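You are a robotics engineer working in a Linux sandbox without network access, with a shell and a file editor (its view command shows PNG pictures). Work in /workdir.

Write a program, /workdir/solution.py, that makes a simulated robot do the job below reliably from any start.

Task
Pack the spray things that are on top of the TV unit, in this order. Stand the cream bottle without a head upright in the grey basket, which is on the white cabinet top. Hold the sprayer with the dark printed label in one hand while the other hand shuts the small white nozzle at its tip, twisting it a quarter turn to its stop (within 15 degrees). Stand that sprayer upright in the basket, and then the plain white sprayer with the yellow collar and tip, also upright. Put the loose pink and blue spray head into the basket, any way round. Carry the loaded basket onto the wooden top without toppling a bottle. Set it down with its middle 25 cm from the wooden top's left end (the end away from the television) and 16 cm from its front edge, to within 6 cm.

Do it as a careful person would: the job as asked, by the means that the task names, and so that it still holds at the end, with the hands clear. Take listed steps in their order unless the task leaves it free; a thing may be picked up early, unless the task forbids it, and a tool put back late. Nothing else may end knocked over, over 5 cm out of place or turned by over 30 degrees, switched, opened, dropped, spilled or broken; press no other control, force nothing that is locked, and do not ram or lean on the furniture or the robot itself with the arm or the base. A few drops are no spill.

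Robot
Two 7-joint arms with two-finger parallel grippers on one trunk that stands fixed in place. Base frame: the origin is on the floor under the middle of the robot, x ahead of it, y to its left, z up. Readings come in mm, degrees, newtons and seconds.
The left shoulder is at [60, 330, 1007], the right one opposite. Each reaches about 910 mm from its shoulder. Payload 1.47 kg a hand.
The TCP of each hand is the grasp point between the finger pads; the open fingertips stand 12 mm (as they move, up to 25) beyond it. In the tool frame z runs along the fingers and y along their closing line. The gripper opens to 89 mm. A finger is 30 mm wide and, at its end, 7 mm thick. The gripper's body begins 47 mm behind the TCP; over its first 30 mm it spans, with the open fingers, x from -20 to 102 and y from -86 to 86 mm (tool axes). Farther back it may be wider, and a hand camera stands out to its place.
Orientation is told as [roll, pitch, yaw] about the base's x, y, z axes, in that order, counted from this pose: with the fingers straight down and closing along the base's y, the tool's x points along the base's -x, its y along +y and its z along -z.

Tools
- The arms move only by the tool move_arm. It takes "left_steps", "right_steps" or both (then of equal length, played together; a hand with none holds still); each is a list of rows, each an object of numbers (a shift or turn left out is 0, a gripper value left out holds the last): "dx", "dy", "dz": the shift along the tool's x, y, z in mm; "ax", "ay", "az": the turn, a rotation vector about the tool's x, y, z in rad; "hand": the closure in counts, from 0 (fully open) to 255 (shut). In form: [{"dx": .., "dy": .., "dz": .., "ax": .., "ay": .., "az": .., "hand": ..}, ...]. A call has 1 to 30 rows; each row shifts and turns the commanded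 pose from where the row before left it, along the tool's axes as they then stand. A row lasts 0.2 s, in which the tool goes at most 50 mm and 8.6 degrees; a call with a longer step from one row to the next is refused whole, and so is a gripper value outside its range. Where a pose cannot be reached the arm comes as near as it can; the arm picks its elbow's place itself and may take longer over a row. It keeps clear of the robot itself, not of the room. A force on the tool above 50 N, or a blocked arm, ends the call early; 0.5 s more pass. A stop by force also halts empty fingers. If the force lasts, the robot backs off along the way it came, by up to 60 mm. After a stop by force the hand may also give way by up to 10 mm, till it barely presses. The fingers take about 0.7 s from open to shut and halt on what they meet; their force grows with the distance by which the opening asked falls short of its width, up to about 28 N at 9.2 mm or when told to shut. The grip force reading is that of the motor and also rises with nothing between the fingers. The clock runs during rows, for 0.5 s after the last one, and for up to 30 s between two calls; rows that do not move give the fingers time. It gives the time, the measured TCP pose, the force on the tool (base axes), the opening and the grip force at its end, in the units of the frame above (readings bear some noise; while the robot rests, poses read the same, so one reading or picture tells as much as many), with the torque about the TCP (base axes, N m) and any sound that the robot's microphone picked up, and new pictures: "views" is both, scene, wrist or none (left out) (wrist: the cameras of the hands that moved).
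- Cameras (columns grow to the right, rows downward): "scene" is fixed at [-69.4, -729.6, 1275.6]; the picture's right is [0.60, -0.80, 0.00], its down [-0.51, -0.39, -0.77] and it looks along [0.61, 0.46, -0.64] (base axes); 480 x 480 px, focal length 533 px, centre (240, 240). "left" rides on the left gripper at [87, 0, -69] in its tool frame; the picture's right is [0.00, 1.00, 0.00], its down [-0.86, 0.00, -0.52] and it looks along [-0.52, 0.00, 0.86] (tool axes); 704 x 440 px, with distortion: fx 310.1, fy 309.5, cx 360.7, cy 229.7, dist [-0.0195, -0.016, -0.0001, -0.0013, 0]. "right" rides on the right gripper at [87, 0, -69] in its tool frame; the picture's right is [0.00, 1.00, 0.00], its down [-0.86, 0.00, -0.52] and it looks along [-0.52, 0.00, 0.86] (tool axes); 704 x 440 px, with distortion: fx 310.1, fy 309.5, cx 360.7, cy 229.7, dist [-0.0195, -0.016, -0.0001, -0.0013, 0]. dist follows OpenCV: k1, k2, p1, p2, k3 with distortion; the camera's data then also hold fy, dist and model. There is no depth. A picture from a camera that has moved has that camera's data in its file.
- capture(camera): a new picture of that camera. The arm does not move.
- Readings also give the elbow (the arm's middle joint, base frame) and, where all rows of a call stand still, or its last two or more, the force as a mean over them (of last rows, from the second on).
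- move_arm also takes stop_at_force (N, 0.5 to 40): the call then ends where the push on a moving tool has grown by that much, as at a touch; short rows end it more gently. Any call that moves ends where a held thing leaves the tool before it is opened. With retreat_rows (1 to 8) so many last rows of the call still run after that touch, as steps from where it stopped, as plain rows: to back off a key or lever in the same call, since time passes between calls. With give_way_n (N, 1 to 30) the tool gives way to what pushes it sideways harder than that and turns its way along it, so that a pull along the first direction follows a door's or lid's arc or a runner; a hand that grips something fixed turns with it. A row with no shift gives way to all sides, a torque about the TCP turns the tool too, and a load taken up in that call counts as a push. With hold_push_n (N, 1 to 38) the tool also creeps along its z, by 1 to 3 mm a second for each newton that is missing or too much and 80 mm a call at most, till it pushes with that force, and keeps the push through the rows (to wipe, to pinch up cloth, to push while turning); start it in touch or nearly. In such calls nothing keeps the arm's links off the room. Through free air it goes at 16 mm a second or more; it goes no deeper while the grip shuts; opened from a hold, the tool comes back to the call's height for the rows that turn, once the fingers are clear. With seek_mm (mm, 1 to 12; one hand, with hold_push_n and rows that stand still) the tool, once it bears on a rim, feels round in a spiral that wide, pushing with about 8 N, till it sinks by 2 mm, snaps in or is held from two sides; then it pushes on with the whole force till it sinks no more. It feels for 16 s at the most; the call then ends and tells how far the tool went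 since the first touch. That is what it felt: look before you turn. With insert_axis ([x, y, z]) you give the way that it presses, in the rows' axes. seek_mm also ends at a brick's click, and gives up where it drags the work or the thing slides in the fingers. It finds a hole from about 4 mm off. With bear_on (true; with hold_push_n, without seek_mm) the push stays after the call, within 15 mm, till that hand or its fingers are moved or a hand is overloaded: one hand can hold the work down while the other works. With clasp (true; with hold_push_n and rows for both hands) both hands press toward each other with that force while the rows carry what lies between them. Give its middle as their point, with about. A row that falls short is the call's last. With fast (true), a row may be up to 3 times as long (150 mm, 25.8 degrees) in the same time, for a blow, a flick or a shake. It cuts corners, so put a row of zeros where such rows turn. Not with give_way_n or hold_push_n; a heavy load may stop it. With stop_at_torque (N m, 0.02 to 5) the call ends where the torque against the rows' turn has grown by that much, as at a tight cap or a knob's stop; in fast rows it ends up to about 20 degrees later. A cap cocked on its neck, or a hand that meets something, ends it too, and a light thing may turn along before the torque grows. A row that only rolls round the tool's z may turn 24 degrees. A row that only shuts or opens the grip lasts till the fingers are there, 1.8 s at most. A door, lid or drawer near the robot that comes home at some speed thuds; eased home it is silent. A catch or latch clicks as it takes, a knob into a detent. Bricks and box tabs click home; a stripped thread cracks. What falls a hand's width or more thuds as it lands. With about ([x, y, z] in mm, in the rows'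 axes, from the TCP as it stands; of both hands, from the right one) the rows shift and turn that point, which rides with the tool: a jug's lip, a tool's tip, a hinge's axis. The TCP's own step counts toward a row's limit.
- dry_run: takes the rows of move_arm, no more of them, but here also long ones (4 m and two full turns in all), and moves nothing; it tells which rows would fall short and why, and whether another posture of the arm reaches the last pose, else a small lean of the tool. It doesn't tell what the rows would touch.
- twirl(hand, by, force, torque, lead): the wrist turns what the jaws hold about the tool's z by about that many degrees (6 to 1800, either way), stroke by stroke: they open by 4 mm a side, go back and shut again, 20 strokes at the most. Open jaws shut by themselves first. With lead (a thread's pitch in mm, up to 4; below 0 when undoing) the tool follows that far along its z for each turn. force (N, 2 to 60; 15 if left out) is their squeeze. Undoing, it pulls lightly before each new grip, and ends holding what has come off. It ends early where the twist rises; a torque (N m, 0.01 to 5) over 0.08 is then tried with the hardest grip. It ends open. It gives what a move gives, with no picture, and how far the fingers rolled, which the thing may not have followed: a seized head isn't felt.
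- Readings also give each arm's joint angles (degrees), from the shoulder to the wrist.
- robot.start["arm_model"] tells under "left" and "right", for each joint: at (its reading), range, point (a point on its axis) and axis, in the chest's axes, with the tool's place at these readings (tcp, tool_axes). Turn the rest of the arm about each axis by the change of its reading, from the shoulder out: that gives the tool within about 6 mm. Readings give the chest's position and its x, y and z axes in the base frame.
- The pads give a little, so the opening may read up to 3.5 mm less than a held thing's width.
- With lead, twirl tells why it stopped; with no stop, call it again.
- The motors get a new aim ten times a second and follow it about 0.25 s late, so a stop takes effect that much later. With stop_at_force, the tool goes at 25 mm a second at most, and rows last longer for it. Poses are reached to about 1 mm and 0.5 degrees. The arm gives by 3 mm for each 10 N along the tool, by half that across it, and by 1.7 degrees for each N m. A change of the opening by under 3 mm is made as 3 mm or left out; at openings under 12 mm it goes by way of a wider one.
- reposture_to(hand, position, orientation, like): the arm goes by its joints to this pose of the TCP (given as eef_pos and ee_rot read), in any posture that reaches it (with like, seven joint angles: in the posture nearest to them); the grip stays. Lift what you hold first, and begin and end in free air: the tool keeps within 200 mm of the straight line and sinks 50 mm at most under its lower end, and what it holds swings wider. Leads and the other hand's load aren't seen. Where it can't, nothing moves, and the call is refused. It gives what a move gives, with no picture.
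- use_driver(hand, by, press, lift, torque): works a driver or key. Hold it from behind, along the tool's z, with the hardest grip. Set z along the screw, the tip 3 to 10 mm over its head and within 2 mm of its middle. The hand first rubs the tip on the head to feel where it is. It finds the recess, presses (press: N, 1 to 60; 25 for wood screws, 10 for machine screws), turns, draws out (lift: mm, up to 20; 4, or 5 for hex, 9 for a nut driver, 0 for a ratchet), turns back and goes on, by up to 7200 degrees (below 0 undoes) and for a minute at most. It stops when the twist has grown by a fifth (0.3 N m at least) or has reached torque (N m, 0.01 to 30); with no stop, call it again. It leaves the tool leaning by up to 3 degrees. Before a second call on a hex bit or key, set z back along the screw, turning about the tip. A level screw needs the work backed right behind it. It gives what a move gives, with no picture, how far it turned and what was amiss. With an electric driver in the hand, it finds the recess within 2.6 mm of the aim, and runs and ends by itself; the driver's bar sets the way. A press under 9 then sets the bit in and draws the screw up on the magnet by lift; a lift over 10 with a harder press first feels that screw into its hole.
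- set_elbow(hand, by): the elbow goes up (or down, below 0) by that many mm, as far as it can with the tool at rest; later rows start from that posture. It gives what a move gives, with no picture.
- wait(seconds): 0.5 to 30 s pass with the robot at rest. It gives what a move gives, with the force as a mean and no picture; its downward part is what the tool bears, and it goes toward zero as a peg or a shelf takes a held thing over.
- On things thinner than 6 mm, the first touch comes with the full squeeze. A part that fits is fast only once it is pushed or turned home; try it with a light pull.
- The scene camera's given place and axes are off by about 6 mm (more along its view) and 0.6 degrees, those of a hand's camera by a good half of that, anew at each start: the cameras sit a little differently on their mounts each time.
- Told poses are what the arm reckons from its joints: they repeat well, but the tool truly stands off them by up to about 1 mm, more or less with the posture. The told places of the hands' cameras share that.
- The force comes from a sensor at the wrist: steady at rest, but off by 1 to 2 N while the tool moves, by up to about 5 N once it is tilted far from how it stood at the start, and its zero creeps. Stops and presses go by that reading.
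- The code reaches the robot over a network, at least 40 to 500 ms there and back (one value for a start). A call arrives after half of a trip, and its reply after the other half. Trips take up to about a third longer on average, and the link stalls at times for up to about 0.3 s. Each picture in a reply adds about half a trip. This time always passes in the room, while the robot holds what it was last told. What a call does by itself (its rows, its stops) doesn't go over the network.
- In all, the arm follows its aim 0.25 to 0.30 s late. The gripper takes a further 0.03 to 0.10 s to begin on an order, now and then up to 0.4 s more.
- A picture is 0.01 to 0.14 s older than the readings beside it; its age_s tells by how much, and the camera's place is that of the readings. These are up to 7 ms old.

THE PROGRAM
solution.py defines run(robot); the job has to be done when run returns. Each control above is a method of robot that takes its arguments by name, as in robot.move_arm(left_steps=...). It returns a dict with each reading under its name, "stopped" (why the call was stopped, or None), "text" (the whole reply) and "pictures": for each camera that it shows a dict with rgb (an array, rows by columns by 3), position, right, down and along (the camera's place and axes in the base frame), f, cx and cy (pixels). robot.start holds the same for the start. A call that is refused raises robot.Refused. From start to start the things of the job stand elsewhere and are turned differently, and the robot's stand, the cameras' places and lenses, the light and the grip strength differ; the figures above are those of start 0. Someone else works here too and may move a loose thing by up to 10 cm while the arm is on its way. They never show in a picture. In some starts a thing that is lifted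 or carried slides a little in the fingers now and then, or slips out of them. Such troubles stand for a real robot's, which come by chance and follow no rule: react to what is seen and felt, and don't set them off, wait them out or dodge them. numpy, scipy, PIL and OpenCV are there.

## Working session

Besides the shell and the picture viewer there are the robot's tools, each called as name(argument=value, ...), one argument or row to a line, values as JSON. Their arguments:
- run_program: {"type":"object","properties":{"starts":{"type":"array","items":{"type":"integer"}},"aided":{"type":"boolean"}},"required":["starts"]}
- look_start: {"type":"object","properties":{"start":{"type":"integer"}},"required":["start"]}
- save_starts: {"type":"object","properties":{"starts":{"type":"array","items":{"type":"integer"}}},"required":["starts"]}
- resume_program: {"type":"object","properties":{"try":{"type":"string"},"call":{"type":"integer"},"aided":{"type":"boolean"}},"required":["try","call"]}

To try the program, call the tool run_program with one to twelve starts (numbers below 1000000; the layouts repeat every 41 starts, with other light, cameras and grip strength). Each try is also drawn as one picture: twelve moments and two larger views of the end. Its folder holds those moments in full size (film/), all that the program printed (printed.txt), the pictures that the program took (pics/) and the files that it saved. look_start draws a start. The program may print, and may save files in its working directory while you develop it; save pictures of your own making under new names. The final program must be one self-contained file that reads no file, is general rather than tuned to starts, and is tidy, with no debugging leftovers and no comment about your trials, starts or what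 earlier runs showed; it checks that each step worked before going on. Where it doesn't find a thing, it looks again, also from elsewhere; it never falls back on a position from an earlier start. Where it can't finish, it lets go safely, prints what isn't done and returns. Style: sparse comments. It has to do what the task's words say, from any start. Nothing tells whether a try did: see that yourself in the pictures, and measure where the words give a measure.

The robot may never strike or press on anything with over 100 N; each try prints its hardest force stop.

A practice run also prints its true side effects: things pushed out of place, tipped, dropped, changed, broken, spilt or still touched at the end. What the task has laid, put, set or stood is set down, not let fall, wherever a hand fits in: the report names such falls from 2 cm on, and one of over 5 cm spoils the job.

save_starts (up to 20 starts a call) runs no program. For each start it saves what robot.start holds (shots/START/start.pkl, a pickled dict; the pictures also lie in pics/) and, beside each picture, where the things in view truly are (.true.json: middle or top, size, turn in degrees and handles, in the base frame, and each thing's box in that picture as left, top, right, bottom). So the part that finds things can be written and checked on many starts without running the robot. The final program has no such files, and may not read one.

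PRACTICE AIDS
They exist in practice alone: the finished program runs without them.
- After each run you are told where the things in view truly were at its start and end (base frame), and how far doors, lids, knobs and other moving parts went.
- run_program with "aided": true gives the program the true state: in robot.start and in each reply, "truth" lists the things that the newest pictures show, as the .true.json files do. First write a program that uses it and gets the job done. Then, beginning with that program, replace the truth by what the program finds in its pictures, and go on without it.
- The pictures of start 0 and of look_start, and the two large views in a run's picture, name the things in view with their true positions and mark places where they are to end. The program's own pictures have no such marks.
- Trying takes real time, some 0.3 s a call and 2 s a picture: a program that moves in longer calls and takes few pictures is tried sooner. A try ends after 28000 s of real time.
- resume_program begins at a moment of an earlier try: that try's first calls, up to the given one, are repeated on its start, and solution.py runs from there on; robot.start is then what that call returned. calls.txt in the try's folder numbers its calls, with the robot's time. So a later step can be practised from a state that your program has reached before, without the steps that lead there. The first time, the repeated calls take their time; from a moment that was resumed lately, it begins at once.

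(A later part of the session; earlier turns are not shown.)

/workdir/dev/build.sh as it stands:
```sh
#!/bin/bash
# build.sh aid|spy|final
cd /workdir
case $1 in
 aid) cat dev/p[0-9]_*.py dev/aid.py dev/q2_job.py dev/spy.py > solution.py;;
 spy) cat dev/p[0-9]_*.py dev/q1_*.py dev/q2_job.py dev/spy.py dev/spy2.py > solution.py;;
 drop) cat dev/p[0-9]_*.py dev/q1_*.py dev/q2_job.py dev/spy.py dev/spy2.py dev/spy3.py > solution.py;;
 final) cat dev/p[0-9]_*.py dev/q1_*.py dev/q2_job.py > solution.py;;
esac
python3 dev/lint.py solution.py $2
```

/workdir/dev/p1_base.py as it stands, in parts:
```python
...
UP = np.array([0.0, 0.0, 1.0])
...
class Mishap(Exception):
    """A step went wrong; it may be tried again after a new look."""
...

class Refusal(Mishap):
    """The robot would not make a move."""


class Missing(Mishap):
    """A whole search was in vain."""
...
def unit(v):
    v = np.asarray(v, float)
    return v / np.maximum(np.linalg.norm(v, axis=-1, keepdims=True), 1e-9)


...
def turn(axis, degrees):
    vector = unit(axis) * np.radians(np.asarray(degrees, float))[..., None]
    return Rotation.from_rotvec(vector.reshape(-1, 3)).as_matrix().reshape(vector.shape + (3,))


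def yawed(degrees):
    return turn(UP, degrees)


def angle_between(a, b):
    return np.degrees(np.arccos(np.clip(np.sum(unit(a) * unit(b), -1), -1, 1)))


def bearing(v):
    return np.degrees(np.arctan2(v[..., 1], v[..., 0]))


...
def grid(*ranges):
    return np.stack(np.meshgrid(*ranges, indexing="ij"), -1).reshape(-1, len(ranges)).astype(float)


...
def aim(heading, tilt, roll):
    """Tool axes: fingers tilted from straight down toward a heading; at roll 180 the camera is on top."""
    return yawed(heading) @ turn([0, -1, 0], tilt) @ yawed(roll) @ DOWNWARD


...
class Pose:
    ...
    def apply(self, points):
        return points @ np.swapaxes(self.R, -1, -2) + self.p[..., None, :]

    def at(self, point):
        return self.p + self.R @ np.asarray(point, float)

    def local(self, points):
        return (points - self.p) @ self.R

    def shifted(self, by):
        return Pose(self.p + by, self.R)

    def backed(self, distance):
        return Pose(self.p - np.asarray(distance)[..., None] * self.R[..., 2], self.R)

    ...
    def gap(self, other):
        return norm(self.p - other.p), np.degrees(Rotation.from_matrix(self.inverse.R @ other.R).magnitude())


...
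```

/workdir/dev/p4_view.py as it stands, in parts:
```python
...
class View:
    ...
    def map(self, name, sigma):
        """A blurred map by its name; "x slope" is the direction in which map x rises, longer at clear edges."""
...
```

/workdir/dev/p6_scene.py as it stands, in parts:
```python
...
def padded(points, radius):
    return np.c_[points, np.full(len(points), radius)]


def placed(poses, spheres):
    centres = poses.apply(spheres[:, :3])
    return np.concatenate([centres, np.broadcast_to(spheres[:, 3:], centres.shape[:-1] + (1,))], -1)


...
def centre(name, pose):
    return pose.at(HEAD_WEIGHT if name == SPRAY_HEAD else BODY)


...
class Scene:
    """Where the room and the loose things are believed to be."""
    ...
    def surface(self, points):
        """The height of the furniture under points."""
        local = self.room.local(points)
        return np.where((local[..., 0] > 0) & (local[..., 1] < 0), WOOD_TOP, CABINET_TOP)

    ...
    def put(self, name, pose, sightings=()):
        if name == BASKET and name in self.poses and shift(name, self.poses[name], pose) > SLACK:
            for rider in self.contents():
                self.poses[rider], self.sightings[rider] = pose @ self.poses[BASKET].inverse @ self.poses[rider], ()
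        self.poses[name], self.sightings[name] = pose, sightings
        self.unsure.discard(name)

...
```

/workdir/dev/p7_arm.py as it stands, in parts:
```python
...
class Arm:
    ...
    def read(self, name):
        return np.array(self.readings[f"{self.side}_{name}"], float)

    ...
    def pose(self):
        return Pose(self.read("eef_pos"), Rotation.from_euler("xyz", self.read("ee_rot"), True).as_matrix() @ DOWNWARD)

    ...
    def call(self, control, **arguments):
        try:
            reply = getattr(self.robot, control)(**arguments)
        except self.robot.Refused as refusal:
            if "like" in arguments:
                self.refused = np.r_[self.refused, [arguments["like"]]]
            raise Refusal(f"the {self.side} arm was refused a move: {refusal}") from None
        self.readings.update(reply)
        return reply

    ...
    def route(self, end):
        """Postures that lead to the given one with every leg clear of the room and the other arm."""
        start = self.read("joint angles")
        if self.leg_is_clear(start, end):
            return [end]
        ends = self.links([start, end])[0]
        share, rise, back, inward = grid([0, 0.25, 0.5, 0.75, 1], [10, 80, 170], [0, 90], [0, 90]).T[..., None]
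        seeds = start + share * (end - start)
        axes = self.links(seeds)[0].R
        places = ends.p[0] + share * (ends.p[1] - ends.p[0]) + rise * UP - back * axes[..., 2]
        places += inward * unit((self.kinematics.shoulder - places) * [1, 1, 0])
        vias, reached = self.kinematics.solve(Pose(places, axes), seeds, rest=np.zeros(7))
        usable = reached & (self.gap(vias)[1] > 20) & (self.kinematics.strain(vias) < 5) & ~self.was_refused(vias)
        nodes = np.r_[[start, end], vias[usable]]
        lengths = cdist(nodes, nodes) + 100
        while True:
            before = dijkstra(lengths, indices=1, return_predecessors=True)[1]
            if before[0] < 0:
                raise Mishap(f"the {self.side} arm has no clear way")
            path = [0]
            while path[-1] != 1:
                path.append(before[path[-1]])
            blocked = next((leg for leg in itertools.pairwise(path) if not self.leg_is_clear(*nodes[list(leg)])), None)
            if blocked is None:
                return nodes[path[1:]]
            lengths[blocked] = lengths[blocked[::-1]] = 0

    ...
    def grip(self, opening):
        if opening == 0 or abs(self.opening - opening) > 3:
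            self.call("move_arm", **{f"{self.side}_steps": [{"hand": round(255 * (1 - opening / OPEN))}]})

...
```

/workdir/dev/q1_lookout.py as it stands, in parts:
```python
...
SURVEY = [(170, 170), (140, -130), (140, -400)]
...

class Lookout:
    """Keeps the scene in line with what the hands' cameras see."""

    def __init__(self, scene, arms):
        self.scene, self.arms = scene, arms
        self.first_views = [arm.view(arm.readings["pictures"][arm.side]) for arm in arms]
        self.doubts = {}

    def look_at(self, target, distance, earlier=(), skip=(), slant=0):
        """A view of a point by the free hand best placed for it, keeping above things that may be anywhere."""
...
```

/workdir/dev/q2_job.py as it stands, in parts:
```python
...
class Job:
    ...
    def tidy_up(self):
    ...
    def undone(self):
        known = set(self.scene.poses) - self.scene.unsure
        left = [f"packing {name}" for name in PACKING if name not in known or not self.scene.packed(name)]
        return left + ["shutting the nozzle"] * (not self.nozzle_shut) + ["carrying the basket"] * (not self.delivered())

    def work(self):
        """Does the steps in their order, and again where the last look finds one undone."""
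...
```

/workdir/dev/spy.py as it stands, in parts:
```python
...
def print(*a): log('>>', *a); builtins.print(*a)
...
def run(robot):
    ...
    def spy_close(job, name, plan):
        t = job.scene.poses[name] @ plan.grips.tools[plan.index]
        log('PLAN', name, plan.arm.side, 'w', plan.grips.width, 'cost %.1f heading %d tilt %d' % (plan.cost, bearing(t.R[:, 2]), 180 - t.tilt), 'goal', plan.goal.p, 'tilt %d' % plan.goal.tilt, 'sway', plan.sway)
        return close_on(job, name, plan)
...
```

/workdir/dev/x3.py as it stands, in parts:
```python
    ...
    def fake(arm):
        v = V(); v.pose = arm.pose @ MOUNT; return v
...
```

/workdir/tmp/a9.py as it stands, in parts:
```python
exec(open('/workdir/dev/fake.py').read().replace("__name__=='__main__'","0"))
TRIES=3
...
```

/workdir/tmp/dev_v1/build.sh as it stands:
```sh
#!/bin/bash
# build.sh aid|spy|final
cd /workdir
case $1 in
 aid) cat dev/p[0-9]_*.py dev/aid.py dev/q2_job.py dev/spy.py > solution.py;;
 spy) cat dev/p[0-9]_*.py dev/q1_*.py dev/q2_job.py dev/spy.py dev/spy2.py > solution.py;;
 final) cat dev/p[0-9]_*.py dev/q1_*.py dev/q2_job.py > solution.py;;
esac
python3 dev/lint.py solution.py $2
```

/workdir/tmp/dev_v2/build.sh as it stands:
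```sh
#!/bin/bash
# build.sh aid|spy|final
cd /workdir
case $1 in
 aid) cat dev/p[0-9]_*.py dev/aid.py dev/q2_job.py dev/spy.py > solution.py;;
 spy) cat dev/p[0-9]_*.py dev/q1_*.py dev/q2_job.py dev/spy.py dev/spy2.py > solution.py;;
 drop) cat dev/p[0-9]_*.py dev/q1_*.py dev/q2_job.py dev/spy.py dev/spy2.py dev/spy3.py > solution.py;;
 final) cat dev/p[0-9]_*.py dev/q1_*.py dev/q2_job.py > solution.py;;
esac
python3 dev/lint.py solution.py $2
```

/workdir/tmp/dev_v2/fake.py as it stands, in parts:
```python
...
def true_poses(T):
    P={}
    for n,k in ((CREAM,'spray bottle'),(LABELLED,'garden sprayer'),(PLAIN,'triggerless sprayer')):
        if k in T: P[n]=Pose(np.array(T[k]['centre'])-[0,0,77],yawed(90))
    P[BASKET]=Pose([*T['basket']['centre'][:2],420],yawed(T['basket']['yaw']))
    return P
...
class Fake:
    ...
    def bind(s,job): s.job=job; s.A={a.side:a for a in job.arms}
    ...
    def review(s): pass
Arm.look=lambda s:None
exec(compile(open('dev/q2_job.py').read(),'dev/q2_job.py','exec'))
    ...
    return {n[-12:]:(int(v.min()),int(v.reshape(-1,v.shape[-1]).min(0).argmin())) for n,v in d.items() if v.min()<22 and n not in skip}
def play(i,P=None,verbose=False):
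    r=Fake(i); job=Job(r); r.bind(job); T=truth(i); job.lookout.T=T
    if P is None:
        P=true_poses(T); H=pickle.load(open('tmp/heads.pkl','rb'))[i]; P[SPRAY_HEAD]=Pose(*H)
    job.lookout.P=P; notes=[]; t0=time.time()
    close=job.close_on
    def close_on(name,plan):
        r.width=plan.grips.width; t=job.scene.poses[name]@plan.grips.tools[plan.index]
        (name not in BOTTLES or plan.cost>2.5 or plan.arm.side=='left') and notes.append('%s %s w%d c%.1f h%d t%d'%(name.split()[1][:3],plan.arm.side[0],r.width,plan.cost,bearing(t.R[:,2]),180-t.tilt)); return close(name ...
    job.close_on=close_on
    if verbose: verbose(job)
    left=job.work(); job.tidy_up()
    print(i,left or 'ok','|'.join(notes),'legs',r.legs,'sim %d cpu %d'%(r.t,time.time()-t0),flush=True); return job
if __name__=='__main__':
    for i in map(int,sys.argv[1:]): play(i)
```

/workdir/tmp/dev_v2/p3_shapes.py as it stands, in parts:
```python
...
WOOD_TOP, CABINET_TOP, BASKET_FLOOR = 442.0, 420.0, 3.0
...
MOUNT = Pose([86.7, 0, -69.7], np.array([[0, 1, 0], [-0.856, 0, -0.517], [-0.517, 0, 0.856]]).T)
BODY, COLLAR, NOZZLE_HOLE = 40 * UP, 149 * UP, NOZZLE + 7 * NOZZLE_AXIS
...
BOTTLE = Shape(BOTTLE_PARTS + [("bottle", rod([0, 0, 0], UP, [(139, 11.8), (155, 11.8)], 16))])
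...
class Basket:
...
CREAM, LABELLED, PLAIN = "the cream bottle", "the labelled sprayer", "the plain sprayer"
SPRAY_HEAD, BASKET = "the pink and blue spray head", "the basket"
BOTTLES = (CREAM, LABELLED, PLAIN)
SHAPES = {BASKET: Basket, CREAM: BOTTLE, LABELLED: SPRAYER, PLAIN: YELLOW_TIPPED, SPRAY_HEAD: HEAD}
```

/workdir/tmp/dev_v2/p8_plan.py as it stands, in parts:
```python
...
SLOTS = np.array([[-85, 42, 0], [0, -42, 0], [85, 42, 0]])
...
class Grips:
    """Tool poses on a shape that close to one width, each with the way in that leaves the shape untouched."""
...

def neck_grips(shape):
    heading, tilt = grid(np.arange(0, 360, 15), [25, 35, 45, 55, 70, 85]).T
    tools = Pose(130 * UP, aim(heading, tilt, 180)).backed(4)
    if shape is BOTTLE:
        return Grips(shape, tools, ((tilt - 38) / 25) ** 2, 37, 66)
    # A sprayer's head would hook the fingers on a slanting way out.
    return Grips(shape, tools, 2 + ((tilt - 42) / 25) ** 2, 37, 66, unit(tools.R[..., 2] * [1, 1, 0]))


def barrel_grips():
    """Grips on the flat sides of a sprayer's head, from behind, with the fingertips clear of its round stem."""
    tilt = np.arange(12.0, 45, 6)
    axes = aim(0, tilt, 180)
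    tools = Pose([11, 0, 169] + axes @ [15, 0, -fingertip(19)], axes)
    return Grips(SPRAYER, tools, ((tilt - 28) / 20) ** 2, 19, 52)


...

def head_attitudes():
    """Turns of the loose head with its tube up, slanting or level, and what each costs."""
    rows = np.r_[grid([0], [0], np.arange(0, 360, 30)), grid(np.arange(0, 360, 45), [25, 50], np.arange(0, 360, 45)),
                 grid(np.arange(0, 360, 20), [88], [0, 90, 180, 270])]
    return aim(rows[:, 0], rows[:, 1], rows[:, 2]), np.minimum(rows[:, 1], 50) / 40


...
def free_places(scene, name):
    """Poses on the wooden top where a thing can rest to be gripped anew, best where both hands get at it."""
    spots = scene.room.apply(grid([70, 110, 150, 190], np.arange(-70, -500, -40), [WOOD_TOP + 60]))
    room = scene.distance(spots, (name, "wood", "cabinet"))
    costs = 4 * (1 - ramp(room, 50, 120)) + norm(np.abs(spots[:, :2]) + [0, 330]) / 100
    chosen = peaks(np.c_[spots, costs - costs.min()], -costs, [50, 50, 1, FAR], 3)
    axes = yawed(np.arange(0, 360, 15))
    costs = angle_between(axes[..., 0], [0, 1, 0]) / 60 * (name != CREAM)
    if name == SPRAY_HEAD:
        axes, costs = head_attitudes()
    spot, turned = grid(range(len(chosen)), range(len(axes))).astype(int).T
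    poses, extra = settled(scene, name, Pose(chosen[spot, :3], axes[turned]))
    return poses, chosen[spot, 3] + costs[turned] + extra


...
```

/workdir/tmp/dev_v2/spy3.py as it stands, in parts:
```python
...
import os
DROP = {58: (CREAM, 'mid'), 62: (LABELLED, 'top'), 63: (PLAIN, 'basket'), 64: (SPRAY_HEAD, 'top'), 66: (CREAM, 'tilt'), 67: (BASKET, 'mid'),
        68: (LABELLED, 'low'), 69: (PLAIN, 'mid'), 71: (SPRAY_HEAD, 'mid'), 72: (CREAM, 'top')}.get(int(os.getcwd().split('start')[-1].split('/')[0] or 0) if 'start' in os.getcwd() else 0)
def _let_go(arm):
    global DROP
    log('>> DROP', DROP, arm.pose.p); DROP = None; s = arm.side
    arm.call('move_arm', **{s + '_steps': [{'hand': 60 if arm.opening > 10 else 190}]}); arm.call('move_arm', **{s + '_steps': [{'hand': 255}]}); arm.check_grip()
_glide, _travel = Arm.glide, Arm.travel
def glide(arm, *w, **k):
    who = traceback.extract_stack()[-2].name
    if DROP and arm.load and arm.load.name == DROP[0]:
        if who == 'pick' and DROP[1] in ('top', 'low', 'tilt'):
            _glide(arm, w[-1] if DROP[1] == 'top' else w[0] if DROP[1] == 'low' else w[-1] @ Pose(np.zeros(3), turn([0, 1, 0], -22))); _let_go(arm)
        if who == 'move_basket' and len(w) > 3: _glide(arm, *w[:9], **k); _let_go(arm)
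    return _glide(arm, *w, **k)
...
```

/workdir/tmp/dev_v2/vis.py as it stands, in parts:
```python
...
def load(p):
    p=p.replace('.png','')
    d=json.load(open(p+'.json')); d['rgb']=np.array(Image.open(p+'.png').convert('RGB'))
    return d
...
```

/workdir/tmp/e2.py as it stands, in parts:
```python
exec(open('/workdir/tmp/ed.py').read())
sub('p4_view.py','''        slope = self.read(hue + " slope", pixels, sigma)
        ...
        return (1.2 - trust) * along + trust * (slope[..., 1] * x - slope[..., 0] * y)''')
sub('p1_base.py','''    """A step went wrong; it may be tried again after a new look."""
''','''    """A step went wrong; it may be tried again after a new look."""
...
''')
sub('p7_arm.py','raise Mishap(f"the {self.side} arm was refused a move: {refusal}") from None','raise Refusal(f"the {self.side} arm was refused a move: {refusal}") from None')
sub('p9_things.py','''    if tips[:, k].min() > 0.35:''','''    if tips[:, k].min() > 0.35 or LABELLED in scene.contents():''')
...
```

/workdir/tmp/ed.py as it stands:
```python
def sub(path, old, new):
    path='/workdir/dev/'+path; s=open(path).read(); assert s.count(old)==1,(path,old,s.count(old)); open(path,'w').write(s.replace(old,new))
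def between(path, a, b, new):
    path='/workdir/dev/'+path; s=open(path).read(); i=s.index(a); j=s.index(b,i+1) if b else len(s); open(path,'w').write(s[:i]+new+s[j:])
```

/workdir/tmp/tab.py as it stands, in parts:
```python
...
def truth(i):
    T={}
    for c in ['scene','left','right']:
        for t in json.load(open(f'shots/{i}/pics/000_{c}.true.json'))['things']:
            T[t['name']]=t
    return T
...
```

```bash
cd /workdir && python3 - <<'E'
exec(open('/workdir/tmp/ed.py').read())
sub('p1_base.py','''class Refusal(Mishap):
    """The robot would not make a move."""


''','')
sub('p7_arm.py','raise Refusal(','raise Mishap(')
between('fake.py','class Lookout:','Arm.look=lambda','''exec(compile(open('dev/q1_lookout.py').read(),'dev/q1_lookout.py','exec'))
class Eye:
    def __init__(s,a): s.pose=a.pose@MOUNT
class Lookout(Lookout):
    def __init__(s,scene,arms): s.scene,s.arms,s.doubts=scene,arms,{}
    def survey(s):
        s.scene.room=Pose(np.array(s.T['wooden tv unit top']['top'])*[1,1,0]+[-160,281,0],np.eye(3))
        for spot in SURVEY: s.look_at(s.scene.room.at([*spot,WOOD_TOP]),500)
        for n,p in s.P.items(): s.scene.put(n,p)
        s.look_at(centre(SPRAY_HEAD,s.P[SPRAY_HEAD]),330)
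        return True
    def find(s,n): s.scene.unsure.discard(n)
    def seek(s,n): s.scene.unsure.discard(n)
    def confirm(s,n,v): pass
    def check_hold(s,a,v): pass
    def check_nozzle(s,h): return h.held
    def review(s): s.scene.unsure.clear(); return True
''')
sub('fake.py','Arm.look=lambda s:None','Arm.look=lambda s:Eye(s)')
sub('fake.py','''    left=job.work(); job.tidy_up()
''','''    try: job.work(); job.tidy_up()
    except Mishap as e: notes.append('STOP %s'%e)
    left=job.undone()
''')
sub('fake.py','''def play(i,P=None,verbose=False):
    r=Fake(i); job=Job(r); r.bind(job); T=truth(i); job.lookout.T=T
    if P is None:
        P=true_poses(T); H=pickle.load(open('tmp/heads.pkl','rb'))[i]; P[SPRAY_HEAD]=Pose(*H)
''','''def play(i,change=None,verbose=False):
    r=Fake(i); job=Job(r); r.bind(job); T=truth(i); job.lookout.T=T
    P=true_poses(T); H=pickle.load(open('tmp/heads.pkl','rb'))[i]; P[SPRAY_HEAD]=Pose(*H)
    if change: change(P,job,Pose(np.array(T['wooden tv unit top']['top'])*[1,1,0]+[-160,281,0],np.eye(3)))
''')
E
export OMP_NUM_THREADS=1 OPENBLAS_NUM_THREADS=1; (python3 dev/fake.py $(seq 0 2 39) > tmp/f0.txt 2>&1 &); python3 dev/fake.py $(seq 1 2 39) > tmp/f1.txt 2>&1; sleep 20; cat tmp/f0.txt tmp/f1.txt | cut -c1-170
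```

```text
Setback: the basket was in the way of the pink and blue spray head.
0 ok cre l w37 c0.2 h-60 t35|bas l w3 c1.9 h93 t13|pin l w4 c2.9 h-67 t13|bas l w3 c8.2 h168 t13|bas r w3 c0.3 h0 t13 legs 28 sim 242 cpu 15
2 ok pin l w4 c3.1 h-72 t16|bas r w3 c0.8 h65 t13 legs 25 sim 188 cpu 11
4 ok cre l w37 c0.2 h-60 t35|pin r w4 c2.8 h2 t35|bas r w3 c0.6 h0 t13 legs 23 sim 185 cpu 11
6 ok pin r w4 c0.5 h-22 t30|bas r w3 c1.4 h92 t13 legs 23 sim 182 cpu 13
8 ok cre l w37 c0.4 h-45 t35|pin r w4 c0.5 h-42 t21|bas r w3 c1.7 h98 t13 legs 22 sim 180 cpu 11
10 ok cre l w37 c0.3 h-75 t35|pin l w16 c6.9 h-29 t9|bas r w3 c0.2 h0 t13 legs 23 sim 185 cpu 10
12 ok cre l w37 c0.2 h-60 t35|pin l w4 c0.6 h-42 t29|bas r w3 c1.2 h86 t13 legs 23 sim 184 cpu 15
14 ok cre l w37 c0.3 h-45 t35|pin l w4 c5.6 h-34 t33|bas r w3 c1.8 h101 t13 legs 24 sim 186 cpu 11
16 ok cre l w37 c0.2 h-60 t35|pin l w4 c3.3 h-14 t22|bas r w3 c0.2 h0 t13 legs 23 sim 184 cpu 10
18 ok cre l w37 c0.2 h-45 t35|pin l w4 c4.0 h5 t32|bas r w3 c1.5 h96 t13 legs 24 sim 186 cpu 11
20 ok pin r w4 c3.6 h3 t34|bas r w3 c0.2 h0 t13 legs 24 sim 188 cpu 10
22 ok cre l w37 c0.3 h-60 t35|pin l w4 c3.3 h9 t18|bas r w3 c1.0 h76 t13 legs 25 sim 188 cpu 12
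24 ok cre l w37 c0.3 h-120 t35|pin r w4 c1.9 h130 t20|bas r w3 c0.5 h-6 t13 legs 24 sim 188 cpu 12
26 ok cre l w37 c0.4 h-45 t45|pin l w4 c0.9 h-55 t38|bas r w3 c2.1 h42 t20 legs 25 sim 189 cpu 12
Setback: the basket was in the way of the pink and blue spray head.
28 ok cre l w37 c0.3 h-75 t35|bas r w3 c0.0 h58 t13|pin r w4 c2.6 h35 t34|bas r w3 c2.5 h58 t13 legs 24 sim 207 cpu 16
30 ok cre l w37 c0.2 h-60 t35|pin r w4 c3.0 h24 t44|bas r w3 c0.3 h0 t13 legs 23 sim 185 cpu 13
Setback: the basket was in the way of the pink and blue spray head.
32 ok bas l w3 c0.1 h6 t13|pin r w16 c8.8 h6 t29|pin l w4 c0.5 h-65 t29|bas r w3 c1.0 h55 t20 legs 28 sim 237 cpu 22
Setback: the basket was in the way of the pink and blue spray head.
34 ok cre l w37 c0.1 h-45 t35|bas l w3 c1.5 h0 t13|pin l w16 c4.5 h-6 t27|bas r w3 c2.5 h48 t20 legs 25 sim 211 cpu 12
36 ok pin l w4 c2.8 h-9 t22|bas r w3 c0.4 h0 t13 legs 25 sim 191 cpu 11
38 ok cre l w37 c0.1 h-45 t35|pin r w4 c4.2 h58 t56|bas r w3 c0.2 h0 t13 legs 21 sim 179 cpu 11
Setback: the basket was in the way of the pink and blue spray head.
1 ok cre l w37 c0.2 h-45 t35|bas l w3 c0.8 h83 t13|pin l w4 c2.6 h-8 t33|bas r w3 c2.4 h127 t13 legs 25 sim 208 cpu 18
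3 ok pin r w4 c2.2 h5 t26|bas r w3 c2.1 h97 t13 legs 21 sim 177 cpu 9
5 ok pin r w4 c4.1 h8 t35|bas r w3 c0.3 h0 t13 legs 24 sim 188 cpu 10
Setback: the basket was in the way of the pink and blue spray head.
7 ok cre l w37 c0.1 h-60 t35|bas r w3 c0.2 h-5 t13|pin r w55 c9.8 h-25 t45|pin r w4 c3.0 h-50 t13|bas r w3 c1.2 h-19 t13 legs 26 sim 232 cpu 16
9 ok cre l w37 c0.3 h-105 t35|pin l w4 c0.7 h12 t20|bas r w3 c1.1 h80 t13 legs 25 sim 190 cpu 14
11 ok pin r w4 c3.4 h10 t38|bas r w3 c1.2 h84 t13 legs 23 sim 183 cpu 10
Setback: the basket was in the way of the pink and blue spray head.
13 ok cre l w37 c0.8 h-45 t45|bas l w3 c0.1 h74 t13|pin l w4 c2.3 h-34 t37|bas r w3 c1.3 h25 t20 legs 25 sim 206 cpu 14
15 ok cre l w37 c0.3 h-45 t45|pin r w4 c0.4 h55 t19|bas r w3 c2.1 h94 t13 legs 22 sim 178 cpu 12
Setback: the basket was in the way of the pink and blue spray head.
17 ok bas l w3 c0.7 h87 t13|pin l w16 c3.9 h18 t17|bas r w3 c1.6 h87 t13 legs 25 sim 206 cpu 15
19 ok pin r w4 c1.4 h14 t29|bas r w3 c1.7 h96 t13 legs 24 sim 187 cpu 11
21 ok cre l w37 c0.3 h-60 t35|pin r w4 c0.3 h79 t25|bas r w3 c1.3 h91 t13 legs 22 sim 180 cpu 15
23 ok cre l w37 c0.2 h-60 t35|pin r w4 c6.8 h18 t40|bas r w3 c2.9 h96 t13 legs 22 sim 181 cpu 12
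25 ok pin l w4 c1.3 h14 t20|bas r w3 c2.2 h111 t13 legs 25 sim 190 cpu 13
27 ok cre l w37 c0.6 h-60 t35|pin l w4 c0.5 h-43 t19|bas r w3 c0.4 h-11 t13 legs 24 sim 187 cpu 12
29 ok cre l w37 c0.8 h-120 t45|pin r w4 c0.4 h108 t37|bas r w3 c1.5 h88 t13 legs 22 sim 181 cpu 16
31 ok cre l w37 c0.3 h-60 t35|pin r w4 c0.6 h1 t17|bas r w3 c2.0 h107 t13 legs 22 sim 180 cpu 12
33 ok pin l w16 c6.4 h-9 t23|bas r w3 c8.0 h91 t13|bas r w3 c2.3 h-48 t20 legs 24 sim 206 cpu 11
35 ok cre l w37 c0.1 h-45 t35|pin r w4 c0.3 h-23 t12|bas r w3 c0.4 h0 t13 legs 21 sim 179 cpu 13
37 ok cre r w37 c2.6 h-30 t35|lab r w19 c2.6 h89 t41|pin l w4 c2.9 h-8 t18|bas r w3 c1.9 h51 t20 legs 26 sim 191 cpu 10
39 ok cre l w37 c0.2 h-45 t35|pin r w4 c0.6 h37 t24|bas r w3 c1.5 h79 t13 legs 21 sim 174 cpu 12
```

```bash
cd /workdir && cat > tmp/g1.py <<'E'
exec(open('/workdir/dev/fake.py').read().split("if __name__")[0])
mode=sys.argv[1]
for seed in map(int,sys.argv[2:]):
    rng=np.random.default_rng(seed); name=BOTTLES[seed%3]
    def free(P,room,name,pose,least=3):
        sc=Scene(); sc.room=room; sc.poses={k:v for k,v in P.items() if k!=name}
        return sc.gap(placed(pose,padded(SHAPES[name].skin,0)),('wood','cabinet'))>least
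    def lying(P,job,room):
        for n in BOTTLES[:seed%3]: P[n]=P[BASKET]@Pose(-SLOTS[BOTTLES.index(n)]+3*UP,yawed(90))
        job.nozzle_shut=name==PLAIN
        while True:
            R=yawed(rng.uniform(0,360))@turn([0,1,0],90 if name==CREAM else 100)@yawed(rng.choice([90,-90]))
            c=P[name].p+np.r_[rng.uniform(-110,110,2),46]; pose=Pose(c-R@BODY,R); L=room.local(c)
            if L[0]>20 and L[1]<-20 and free(P,room,name,pose): P[name]=pose; print(name[4:9],'at',L[:2].round(),'heading %d'%bearing(R[:,2]),end=' '); return
    def moved(P,job,room):
        name=[*BOTTLES,SPRAY_HEAD,BASKET][seed%5]
        for _ in range(500):
            d=yawed(rng.uniform(0,360))[:,0]*rng.uniform(50,100); pose=P[name].shifted(d); c=centre(name,pose); L=room.local(c)
            sc=Scene(); sc.room=room
            if L[0]>(20 if name!=BASKET else 20) and abs(L[1])>30 and sc.surface(c)==sc.surface(centre(name,P[name])) and free(P,room,name,pose) and (name!=BASKET or (room.local(pose.apply(Basket.skin))[:,1]>0).all()):
                P[name]=pose; print(name[4:9],'at',L[:2].round(),end=' '); return
    play(seed%40,globals()[mode])
E
export OMP_NUM_THREADS=1 OPENBLAS_NUM_THREADS=1; (python3 tmp/g1.py lying $(seq 0 11) > tmp/f0.txt 2>&1 &); python3 tmp/g1.py lying $(seq 12 23) > tmp/f1.txt 2>&1; sleep 30; cat tmp/f0.txt tmp/f1.txt | uniq -c | cut -c5-230
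```

```text
  1 cream at [ 126. -111.] heading -67 Setback: the basket was in the way of the pink and blue spray head.
  1 0 ok cre r w37 c4.0 h112 t35|bas l w3 c1.9 h93 t13|pin l w4 c2.9 h-67 t13|bas l w3 c8.2 h168 t13|bas r w3 c0.3 h0 t13 legs 29 sim 245 cpu 12
  1 label at [  22. -109.] heading -175 Setback: no hand can reach the labelled sprayer.
  9 Setback: no hand can reach the labelled sprayer.
  1 1 ['packing the labelled sprayer', 'packing the plain sprayer', 'packing the pink and blue spray head', 'shutting the nozzle', 'carrying the basket'] STOP too many tries legs 5 sim 15 cpu 8
  1 plain at [ 135. -470.] heading 19 Setback: no hand can reach the plain sprayer.
  9 Setback: no hand can reach the plain sprayer.
  1 2 ['packing the plain sprayer', 'packing the pink and blue spray head', 'carrying the basket'] STOP too many tries legs 6 sim 18 cpu 6
  1 cream at [164. -58.] heading 30 Setback: no hand can reach the cream bottle.
  9 Setback: no hand can reach the cream bottle.
  1 3 ['packing the cream bottle', 'packing the labelled sprayer', 'packing the plain sprayer', 'packing the pink and blue spray head', 'shutting the nozzle', 'carrying the basket'] STOP too many tries legs 5 sim 15 cpu 6
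  1 label at [ 153. -353.] heading -20 Setback: no hand can reach the labelled sprayer.
  9 Setback: no hand can reach the labelled sprayer.
  1 4 ['packing the labelled sprayer', 'packing the plain sprayer', 'packing the pink and blue spray head', 'shutting the nozzle', 'carrying the basket'] STOP too many tries legs 4 sim 12 cpu 7
  1 plain at [  74. -408.] heading 19 Setback: no hand can reach the plain sprayer.
  9 Setback: no hand can reach the plain sprayer.
  1 5 ['packing the plain sprayer', 'packing the pink and blue spray head', 'carrying the basket'] STOP too many tries legs 6 sim 18 cpu 8
  1 cream at [ 108. -189.] heading -166 6 ok cre r w37 c4.6 h49 t24|pin r w4 c0.5 h-22 t30|bas r w3 c1.4 h92 t13 legs 23 sim 183 cpu 12
  1 label at [ 226. -370.] heading 108 Setback: the basket was in the way of the pink and blue spray head.
  1 7 ok lab r w37 c10.4 h-71 t30|bas r w3 c0.2 h-5 t13|pin r w55 c9.8 h-25 t45|pin r w4 c3.0 h-50 t13|bas r w3 c1.2 h-19 t13 legs 32 sim 251 cpu 17
  1 plain at [  93. -368.] heading 117 8 ok pla r w37 c5.7 h-62 t30|pin r w4 c0.6 h-42 t21|bas r w3 c1.7 h98 t13 legs 14 sim 103 cpu 7
  1 cream at [102. -40.] heading -46 9 ok pin l w4 c0.7 h12 t20|bas r w3 c1.1 h80 t13 legs 25 sim 191 cpu 12
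  1 label at [ 117. -169.] heading 121 Setback: the basket was in the way of the labelled sprayer.
  1 Setback: the basket was in the way of the pink and blue spray head.
  1 10 ok bas r w3 c0.0 h0 t13|lab r w37 c8.7 h-58 t30|lab r w19 c3.8 h44 t24|pla r w19 c3.5 h89 t24|bas l w3 c1.3 h-1 t13|pin l w16 c6.2 h-7 t35|pin r w4 c6.1 h-107 t8|bas r w3 c2.5 h47 t20 legs 28 sim 258 cpu 19
  1 plain at [ 137. -527.] heading 49 Setback: no hand can reach the plain sprayer.
  9 Setback: no hand can reach the plain sprayer.
  1 11 ['packing the plain sprayer', 'packing the pink and blue spray head', 'carrying the basket'] STOP too many tries legs 6 sim 18 cpu 8
  1 cream at [ 38. -61.] heading 125 12 ok cre l w37 c4.0 h0 t35|pin r w4 c0.5 h-3 t30|bas r w3 c3.0 h86 t13 legs 24 sim 186 cpu 11
  1 label at [ 168. -405.] heading -48 Setback: no hand can reach the labelled sprayer.
  9 Setback: no hand can reach the labelled sprayer.
  1 13 ['packing the labelled sprayer', 'packing the plain sprayer', 'packing the pink and blue spray head', 'shutting the nozzle', 'carrying the basket'] STOP too many tries legs 5 sim 15 cpu 7
  1 plain at [  79. -352.] heading -60 Setback: no hand can reach the plain sprayer.
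  9 Setback: no hand can reach the plain sprayer.
  1 14 ['packing the plain sprayer', 'packing the pink and blue spray head', 'carrying the basket'] STOP too many tries legs 5 sim 15 cpu 7
  1 cream at [  26. -184.] heading 6 15 ok cre r w37 c3.7 h-173 t19|pin r w4 c0.5 h55 t19|bas r w3 c2.1 h94 t13 legs 25 sim 188 cpu 12
  1 label at [ 167. -275.] heading -52 Setback: no hand can reach the labelled sprayer.
  9 Setback: no hand can reach the labelled sprayer.
  1 16 ['packing the labelled sprayer', 'packing the plain sprayer', 'packing the pink and blue spray head', 'shutting the nozzle', 'carrying the basket'] STOP too many tries legs 5 sim 15 cpu 8
  1 plain at [  75. -525.] heading 77 Setback: the basket was in the way of the pink and blue spray head.
  1 17 ok pla r w37 c5.0 h-102 t30|bas l w3 c0.7 h87 t13|pin l w16 c4.7 h15 t20|bas r w3 c1.6 h87 t13 legs 16 sim 127 cpu 10
  1 cream at [153. -21.] heading -10 Setback: no hand can reach the cream bottle.
  9 Setback: no hand can reach the cream bottle.
  1 18 ['packing the cream bottle', 'packing the labelled sprayer', 'packing the plain sprayer', 'packing the pink and blue spray head', 'shutting the nozzle', 'carrying the basket'] STOP too many tries legs 5 sim 15 cpu 7
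  1 label at [ 148. -257.] heading 111 19 ok lab r w37 c9.1 h-68 t30|lab r w19 c3.9 h29 t36|pla r w19 c3.7 h89 t24|pin l w4 c1.4 h11 t38|bas r w3 c3.3 h96 t13 legs 25 sim 190 cpu 12
  1 plain at [  56. -400.] heading -4 Setback: no hand can reach the plain sprayer.
  9 Setback: no hand can reach the plain sprayer.
  1 20 ['packing the plain sprayer', 'packing the pink and blue spray head', 'carrying the basket'] STOP too many tries legs 6 sim 18 cpu 8
  1 cream at [ 179. -157.] heading -132 Setback: no hand can reach the cream bottle.
  9 Setback: no hand can reach the cream bottle.
  1 21 ['packing the cream bottle', 'packing the labelled sprayer', 'packing the plain sprayer', 'packing the pink and blue spray head', 'shutting the nozzle', 'carrying the basket'] STOP too many tries legs 5 sim 15 cpu 7
  1 label at [ 207. -242.] heading 165 22 ok lab r w37 c10.0 h-14 t30|pin r w4 c1.3 h-5 t21|bas r w3 c1.0 h76 t13 legs 23 sim 183 cpu 9
  1 plain at [ 178. -462.] heading -124 Setback: no hand can reach the plain sprayer.
  9 Setback: no hand can reach the plain sprayer.
  1 23 ['packing the plain sprayer', 'packing the pink and blue spray head', 'carrying the basket'] STOP too many tries legs 5 sim 15 cpu 6
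```

```bash
cd /workdir && python3 - <<'E'
exec(open('/workdir/tmp/ed.py').read())
between('p8_plan.py','def neck_grips(','def barrel_grips(','''def neck_grips(shape):
    """Grips round a bottle's neck; the costly ones are for a bottle that has fallen over."""
    heading, tilt, roll, height, back = grid(np.arange(0, 360, 15), [25, 35, 45, 55, 70, 85, 100], [180, 0],
                                             [130, 115], [4, 14]).T
    tools = Pose(np.outer(height, UP), aim(heading, tilt, roll)).backed(back)
    costs = ((np.minimum(tilt, 80) - 40) / 25) ** 2 + 3 * (roll == 0) + 2 * (height < 130) + 2 * (back > 4)
    if shape is BOTTLE:
        return Grips(shape, tools, costs, 37, 66)
    # A sprayer's head would hook the fingers on a slanting way out.
    return Grips(shape, tools, costs + 2, 37, 66, unit(tools.R[..., 2] * [1, 1, 0]))


''')
sub('p8_plan.py','''    axes = yawed(np.arange(0, 360, 15))
    costs = angle_between(axes[..., 0], [0, 1, 0]) / 60 * (name != CREAM)
    if name == SPRAY_HEAD:
        axes, costs = head_attitudes()
''','''    axes, costs = head_attitudes() if name == SPRAY_HEAD else bottle_attitudes(name)
''')
sub('p8_plan.py','''def head_attitudes():''','''def bottle_attitudes(name):
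    """Turns of a bottle and what each costs: upright, or lying so that it can be stood up with the next grip."""
    upright = yawed(np.arange(0, 360, 15))
    heading, roll = grid([105, 130, 155], np.arange(0, 360, 15) if name == CREAM else [90, 270]).T
    lying = yawed(heading) @ turn([0, 1, 0], 90 if name == CREAM else 98) @ yawed(roll)
    costs = angle_between(upright[..., 0], [0, 1, 0]) / 60 * (name != CREAM)
    return np.r_[upright, lying], np.r_[costs, np.full(len(lying), 10)]


def head_attitudes():''')
E
export OMP_NUM_THREADS=1 OPENBLAS_NUM_THREADS=1; (python3 tmp/g1.py lying $(seq 0 11) > tmp/f0.txt 2>&1 &); python3 tmp/g1.py lying $(seq 12 23) > tmp/f1.txt 2>&1; sleep 30; cat tmp/f0.txt tmp/f1.txt | sed "s/'packing.*'//; s/Setback: the basket was in.*//" | uniq -c | cut -c5-200 | grep -v "^ *9 "
```

```text
  1 cream at [ 126. -111.] heading -67 
  1 0 ok cre r w37 c3.7 h112 t35|bas l w3 c1.9 h93 t13|pin l w4 c2.9 h-67 t13|bas l w3 c8.2 h168 t13|bas r w3 c0.3 h0 t13 legs 29 sim 245 cpu 14
  1 label at [  22. -109.] heading -175 1 ok lab r w37 c18.2 h-87 t14|lab r w37 c16.4 h-52 t31|lab r w19 c6.2 h-165 t30|pla r w19 c3.6 h89 t24|pin l w4 c3.2 h-14 t24|bas r w3 c2.3 h83 t13 legs 26 
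  1 plain at [ 135. -470.] heading 19 2 ok pla r w37 c21.8 h-68 t14|pla r w37 c13.6 h-50 t28|pin l w4 c3.3 h30 t27|bas r w3 c2.0 h65 t13 legs 19 sim 135 cpu 12
  1 cream at [164. -58.] heading 30 
  1 3 ok bas l w3 c0.3 h-83 t13|cre r w37 c20.7 h-45 t45|cre l w37 c4.0 h-74 t35|pin r w4 c2.4 h5 t26|bas r w3 c2.4 h33 t20 legs 29 sim 240 cpu 19
  1 label at [ 153. -353.] heading -20 Setback: no hand can reach the labelled sprayer.
  1 4 [] STOP too many tries legs 4 sim 12 cpu 11
  1 plain at [  74. -408.] heading 19 5 ok pla r w37 c12.1 h-134 t33|pin r w4 c3.4 h30 t55|bas r w3 c0.3 h0 t13 legs 16 sim 110 cpu 11
  1 cream at [ 108. -189.] heading -166 6 ok cre r w37 c4.4 h49 t24|pin r w4 c0.5 h-22 t30|bas r w3 c1.4 h92 t13 legs 23 sim 183 cpu 17
  1 label at [ 226. -370.] heading 108 
  1 7 ok lab r w37 c10.6 h-71 t30|bas r w3 c0.2 h-5 t13|pin r w55 c9.8 h-25 t45|pin r w4 c3.0 h-50 t13|bas r w3 c1.2 h-19 t13 legs 32 sim 251 cpu 24
  1 plain at [  93. -368.] heading 117 8 ok pla r w37 c5.9 h-62 t30|pin r w4 c0.6 h-42 t21|bas r w3 c1.7 h98 t13 legs 14 sim 103 cpu 12
  1 cream at [102. -40.] heading -46 9 ok pin l w4 c0.7 h12 t20|bas r w3 c1.1 h80 t13 legs 25 sim 191 cpu 15
  1 label at [ 117. -169.] heading 121 10 ok lab r w37 c11.7 h-58 t44|lab r w19 c4.3 h120 t23|pla r w19 c3.4 h89 t24|pin l w16 c6.8 h-12 t21|bas r w3 c1.4 h0 t13 legs 25 sim 192 cpu 11
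  1 plain at [ 137. -527.] heading 49 11 ok pla r w37 c13.8 h-85 t42|pin r w4 c2.9 h39 t39|bas r w3 c2.6 h84 t13 legs 16 sim 108 cpu 10
  1 cream at [ 38. -61.] heading 125 12 ok cre l w37 c3.8 h0 t35|pin r w4 c0.5 h-3 t30|bas r w3 c3.0 h86 t13 legs 24 sim 186 cpu 18
  1 label at [ 168. -405.] heading -48 Setback: no hand can reach the labelled sprayer.
  1 13 [] STOP too many tries legs 5 sim 15 cpu 11
  1 plain at [  79. -352.] heading -60 14 ok pla r w37 c13.6 h92 t33|pla l w19 c3.5 h0 t24|pin l w4 c6.0 h-57 t43|bas r w3 c3.4 h101 t13 legs 19 sim 133 cpu 12
  1 cream at [  26. -184.] heading 6 15 ok cre r w37 c3.5 h-173 t19|pin r w4 c0.5 h55 t19|bas r w3 c2.1 h94 t13 legs 25 sim 188 cpu 17
  1 label at [ 167. -275.] heading -52 16 ok lab r w37 c19.3 h84 t0|lab r w37 c12.6 h-56 t51|pin l w4 c3.3 h-7 t34|bas r w3 c2.0 h0 t13 legs 27 sim 215 cpu 17
  1 plain at [  75. -525.] heading 77 
  1 17 ok pla r w37 c5.2 h-102 t30|bas l w3 c0.7 h87 t13|pin l w16 c4.7 h15 t20|bas r w3 c1.6 h87 t13 legs 16 sim 127 cpu 16
  1 cream at [153. -21.] heading -10 18 ok cre r w37 c26.0 h97 t15|cre l w37 c4.3 h28 t35|pin l w4 c4.0 h5 t32|bas r w3 c1.5 h96 t13 legs 28 sim 218 cpu 16
  1 label at [ 148. -257.] heading 111 19 ok lab r w37 c9.3 h-68 t30|lab r w19 c3.9 h29 t36|pla r w19 c3.7 h89 t24|pin l w4 c1.4 h11 t38|bas r w3 c3.3 h96 t13 legs 25 sim 190 cpu 16
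  1 plain at [  56. -400.] heading -4 20 ok pla r w37 c18.2 h165 t0|pla r w37 c3.1 h-56 t51|pin r w4 c3.7 h0 t22|bas r w3 c1.7 h0 t13 legs 18 sim 134 cpu 12
  1 cream at [ 179. -157.] heading -132 21 ok cre r w37 c10.0 h101 t35|pin r w4 c0.3 h90 t14|bas r w3 c1.3 h91 t13 legs 22 sim 181 cpu 19
  1 label at [ 207. -242.] heading 165 22 ok lab r w37 c10.2 h-14 t30|pin r w4 c1.3 h-5 t21|bas r w3 c1.0 h76 t13 legs 23 sim 183 cpu 14
  1 plain at [ 178. -462.] heading -124 23 ok pla r w37 c9.7 h38 t47|pin r w4 c6.6 h14 t30|bas r w3 c2.9 h96 t13 legs 15 sim 106 cpu 10
```

```bash
cd /workdir && export OMP_NUM_THREADS=1 OPENBLAS_NUM_THREADS=1; (python3 tmp/g1.py moved $(seq 0 2 49) > tmp/f0.txt 2>&1 &); python3 tmp/g1.py moved $(seq 1 2 49) > tmp/f1.txt 2>&1; sleep 30; cat tmp/f0.txt tmp/f1.txt | sed "s/'packing.*'//; s/Setback: the basket was in.*//; s/ legs.*//; s/ h-*[0-9]* t[0-9]*//g" | uniq -c | cut -c7-200 | grep -v "^ *9 " | paste -sd' ' | sed -E 's/ 1 (cream|label|plain|pink|baske)/\n\1/g; s/ 1 / /g'
```

```text
1 cream at [  84. -121.]  0 ok bas l w3 c1.9|pin l w4 c2.9|bas l w3 c8.2|bas r w3 c0.3
plain at [  95. -419.] 2 ok pin l w4 c3.1|bas r w3 c0.8
baske at [138. 168.]  4 ok cre l w37 c0.1|bas r w3 c1.2|pin r w4 c3.6|bas r w3 c0.5
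label at [  35. -328.] 6 ok pin r w4 c0.5|bas r w3 c1.4
pink  at [284. 108.]  8 ok bas r w3 c0.3|pin l w4 c0.8|bas r w3 c2.0
cream at [158. -91.]  10 ok bas l w3 c0.2|pin l w16 c5.6|bas r w3 c6.7
plain at [ 122. -327.] 12 ok cre l w37 c0.2|pin l w4 c0.6|bas r w3 c1.2
baske at [ 20. 225.] 14 ok pin l w4 c6.1|bas r w3 c1.5
label at [  35. -235.] 16 ok cre l w37 c0.2|pin l w4 c3.3|bas r w3 c0.2
pink  at [193. 137.] 18 [] cre l w37 c0.6|lab r w19 c2.7|pla r w19 c3.8|pla r w19 c8.5|pla r w19 c13.5|pla r w19 c18.5|pla r w19 c23.5|pla r w19 c28.5|pla r w19 c33.5|pla r w19 c38.5|pla r w19
cream at [122. -58.] 20 ok pin r w4 c3.6|bas r w3 c0.2
plain at [  60. -444.] 22 ok cre l w37 c0.3|pin l w4 c3.3|bas r w3 c1.0
baske at [103. 208.] 24 ok cre l w37 c0.5|pin r w4 c2.0|bas r w3 c0.6
label at [  38. -219.] 26 ok cre l w37 c0.3|pin l w4 c0.9|bas r w3 c2.1
pink  at [216. 146.] 28 ok bas r w3 c0.7
cream at [  88. -159.] 30 ok cre l w37 c0.3|pin r w4 c3.0|bas r w3 c0.3
plain at [ 142. -469.]  32 ok bas l w3 c0.1|pin r w16 c8.8|pin l w4 c0.5|bas r w3 c1.0
baske at [ 31. 178.] 34 ok pin l w16 c7.1|bas r w3 c1.5
label at [ 155. -353.] 36 ok pin l w4 c2.8|bas r w3 c0.4
pink  at [277.  77.]  38 ok cre l w37 c0.1|bas r w3 c0.2|pin r w4 c4.9|bas r w3 c0.5
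cream at [  24. -218.]  0 ok cre l w37 c0.3|bas l w3 c1.9|pin l w4 c2.9|bas l w3 c8.2|bas r w3 c0.3
plain at [ 111. -555.] 2 ok pla r w37 c3.1|pin l w4 c3.1|bas r w3 c0.8
baske at [ 26. 167.] 4 ok cre l w37 c0.4|pin r w4 c3.0|bas r w3 c7.0
label at [ 145. -342.] 6 ok pin r w4 c0.5|bas r w3 c1.4
pink  at [282. 131.]  8 ok cre l w37 c0.4|bas r w3 c0.1|pin l w4 c0.7|bas r w3 c1.5
label at [ 133. -270.]  1 ok cre l w37 c0.2|bas l w3 c0.8|pin l w4 c2.6|bas r w3 c2.4
pink  at [199.  72.] 3 ok cre l w37 c0.9|lab r w19 c2.9|pla r w19 c4.6|bas r w3 c2.3
cream at [  20. -100.] 5 ok cre l w37 c0.4|pin r w4 c4.1|bas r w3 c0.3
plain at [  77. -498.]  7 ok cre l w37 c0.1|bas r w3 c0.2|pin r w55 c9.8|pin r w4 c3.0|bas r w3 c1.2
baske at [ 90. 272.] 9 ok cre l w37 c0.3|pin l w4 c0.3|bas r w3 c1.0
label at [ 152. -306.] 11 ok pin r w4 c3.4|bas r w3 c1.2
pink  at [214. 102.] 13 [] cre l w37 c0.9|pla r w19 c4.1|pla r w19 c8.4|pla r w19 c13.3|pla r w19 c18.3|pla r w19 c23.3|pla r w19 c28.3|pla r w19 c33.3|pla r w19 c38.3|pla r w19 c43.3|pla r w1
cream at [ 21. -82.] 15 ok cre l w37 c0.3|pin r w4 c0.4|bas r w3 c2.1
plain at [  36. -533.]  17 ok bas l w3 c0.7|pin l w16 c3.9|bas r w3 c1.6
baske at [ 58. 214.] 19 ok pin l w4 c1.4|bas r w3 c1.5
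label at [  32. -314.] 21 ok cre l w37 c0.3|pin r w4 c0.3|bas r w3 c1.3 23 ok cre l w37 c0.2|pin r w4 c6.8|bas r w3 c2.9
cream at [  67. -193.] 25 ok pin l w4 c1.3|bas r w3 c2.2
plain at [  79. -566.] 27 ok cre l w37 c0.5|pin l w4 c0.5|bas r w3 c0.4
baske at [ 50. 141.] 29 ok cre l w37 c0.6|pin r w4 c0.4|bas r w3 c1.5
label at [ 108. -292.] 31 ok pin r w4 c0.6|bas r w3 c2.0
pink  at [188. 174.] 33 ok pin l w21 c3.8|bas l w3 c6.6|bas r w3 c0.7
cream at [189. -99.] 35 ok cre l w37 c0.2|pin r w4 c0.3|bas r w3 c0.4
plain at [ 177. -493.] 37 ok cre r w37 c2.6|lab r w19 c2.6|pin l w4 c2.9|bas r w3 c2.1
baske at [117. 195.] 39 ok cre l w37 c0.4|pin l w4 c0.5|bas r w3 c1.5
label at [ 185. -233.]  1 ok cre l w37 c0.2|bas l w3 c0.8|pin l w4 c2.6|bas r w3 c2.4
pink  at [246.  87.] 3 [] lab r w19 c2.9|pla r w19 c3.9|pla r w19 c8.6|pla r w19 c13.6|pla r w19 c18.6|pla r w19 c23.6|pla r w19 c28.6|pla r w19 c33.6|pla r w19 c38.6|pla r w19 c43.7|pla r w19
cream at [ 156. -110.] 5 ok pin r w4 c4.1|bas r w3 c0.3
plain at [ 139. -519.]  7 ok cre l w37 c0.1|pla r w37 c2.7|bas r w3 c0.2|pin r w55 c9.8|pin r w4 c3.0|bas r w3 c1.2
baske at [ 72. 254.] 9 ok cre l w37 c0.3|pin l w4 c0.5|bas r w3 c1.0
```

```bash
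cd /workdir && cat > tmp/g2.py <<'E'
exec(open('/workdir/dev/fake.py').read().split("if __name__")[0])
obs=pickle.load(open('runs/017_start63/obs.pkl','rb')); o=[x for x in obs if x['n']==288][0]
def change(P,job,room):
    P.update({k:Pose(*v) for k,v in o['poses'].items()}); job.nozzle_shut=True
    print({k[4:9]:(v.p.round(),round(v.tilt)) for k,v in P.items()},bearing(P[PLAIN].R[:,2]))
play(22,change)
E
python3 tmp/g2.py | uniq -c | cut -c1-300
```

```text
      1 {'cream': (array([486., 144., 423.]), 0), 'label': (array([547.,  41., 423.]), 0), 'plain': (array([449.,  42., 446.]), 65), 'baske': (array([473., 102., 420.]), 0), 'pink ': (array([648.,  96., 452.]), 85)} 171.69514828276354
      1 Setback: the basket was in the way of the pink and blue spray head.
      1 22 ok pla l w37 c25.4 h-113 t49|pla l w37 c7.9 h-75 t43|bas l w3 c0.0 h76 t13|pin l w16 c3.2 h-23 t20|bas r w3 c1.0 h76 t13 legs 21 sim 160 cpu 12
```

```bash
cd /workdir && python3 - <<'E'
exec(open('/workdir/tmp/ed.py').read())
between('spy3.py','DROP = {','.get(int(os','''DROP = {67: (BASKET, 'mid'), 68: (LABELLED, 'low'), 69: (PLAIN, 'tilt'), 71: (SPRAY_HEAD, 'mid'), 72: (CREAM, 'tilt'), 76: (LABELLED, 'tilt'),
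        77: (CREAM, 'low'), 78: (PLAIN, 'basket')}''')
sub('spy3.py',"""            _glide(arm, w[-1] if DROP[1] == 'top' else w[0] if DROP[1] == 'low' else w[-1] @ Pose(np.zeros(3), turn([0, 1, 0], -22))); _let_go(arm)
""","""            _glide(arm, w[-1] if DROP[1] == 'top' else w[0])
            if DROP[1] == 'tilt':
                at = arm.pose.shifted([arm.scene.room.p[0] + 150 - arm.pose.p[0], 0, -15]); _glide(arm, Pose(at.p, turn([1, -0.4, 0], -38 if DROP[0] == CREAM else 30) @ at.R))
            _let_go(arm)
""")
E
dev/build.sh drop
```

```text
(no output)
```

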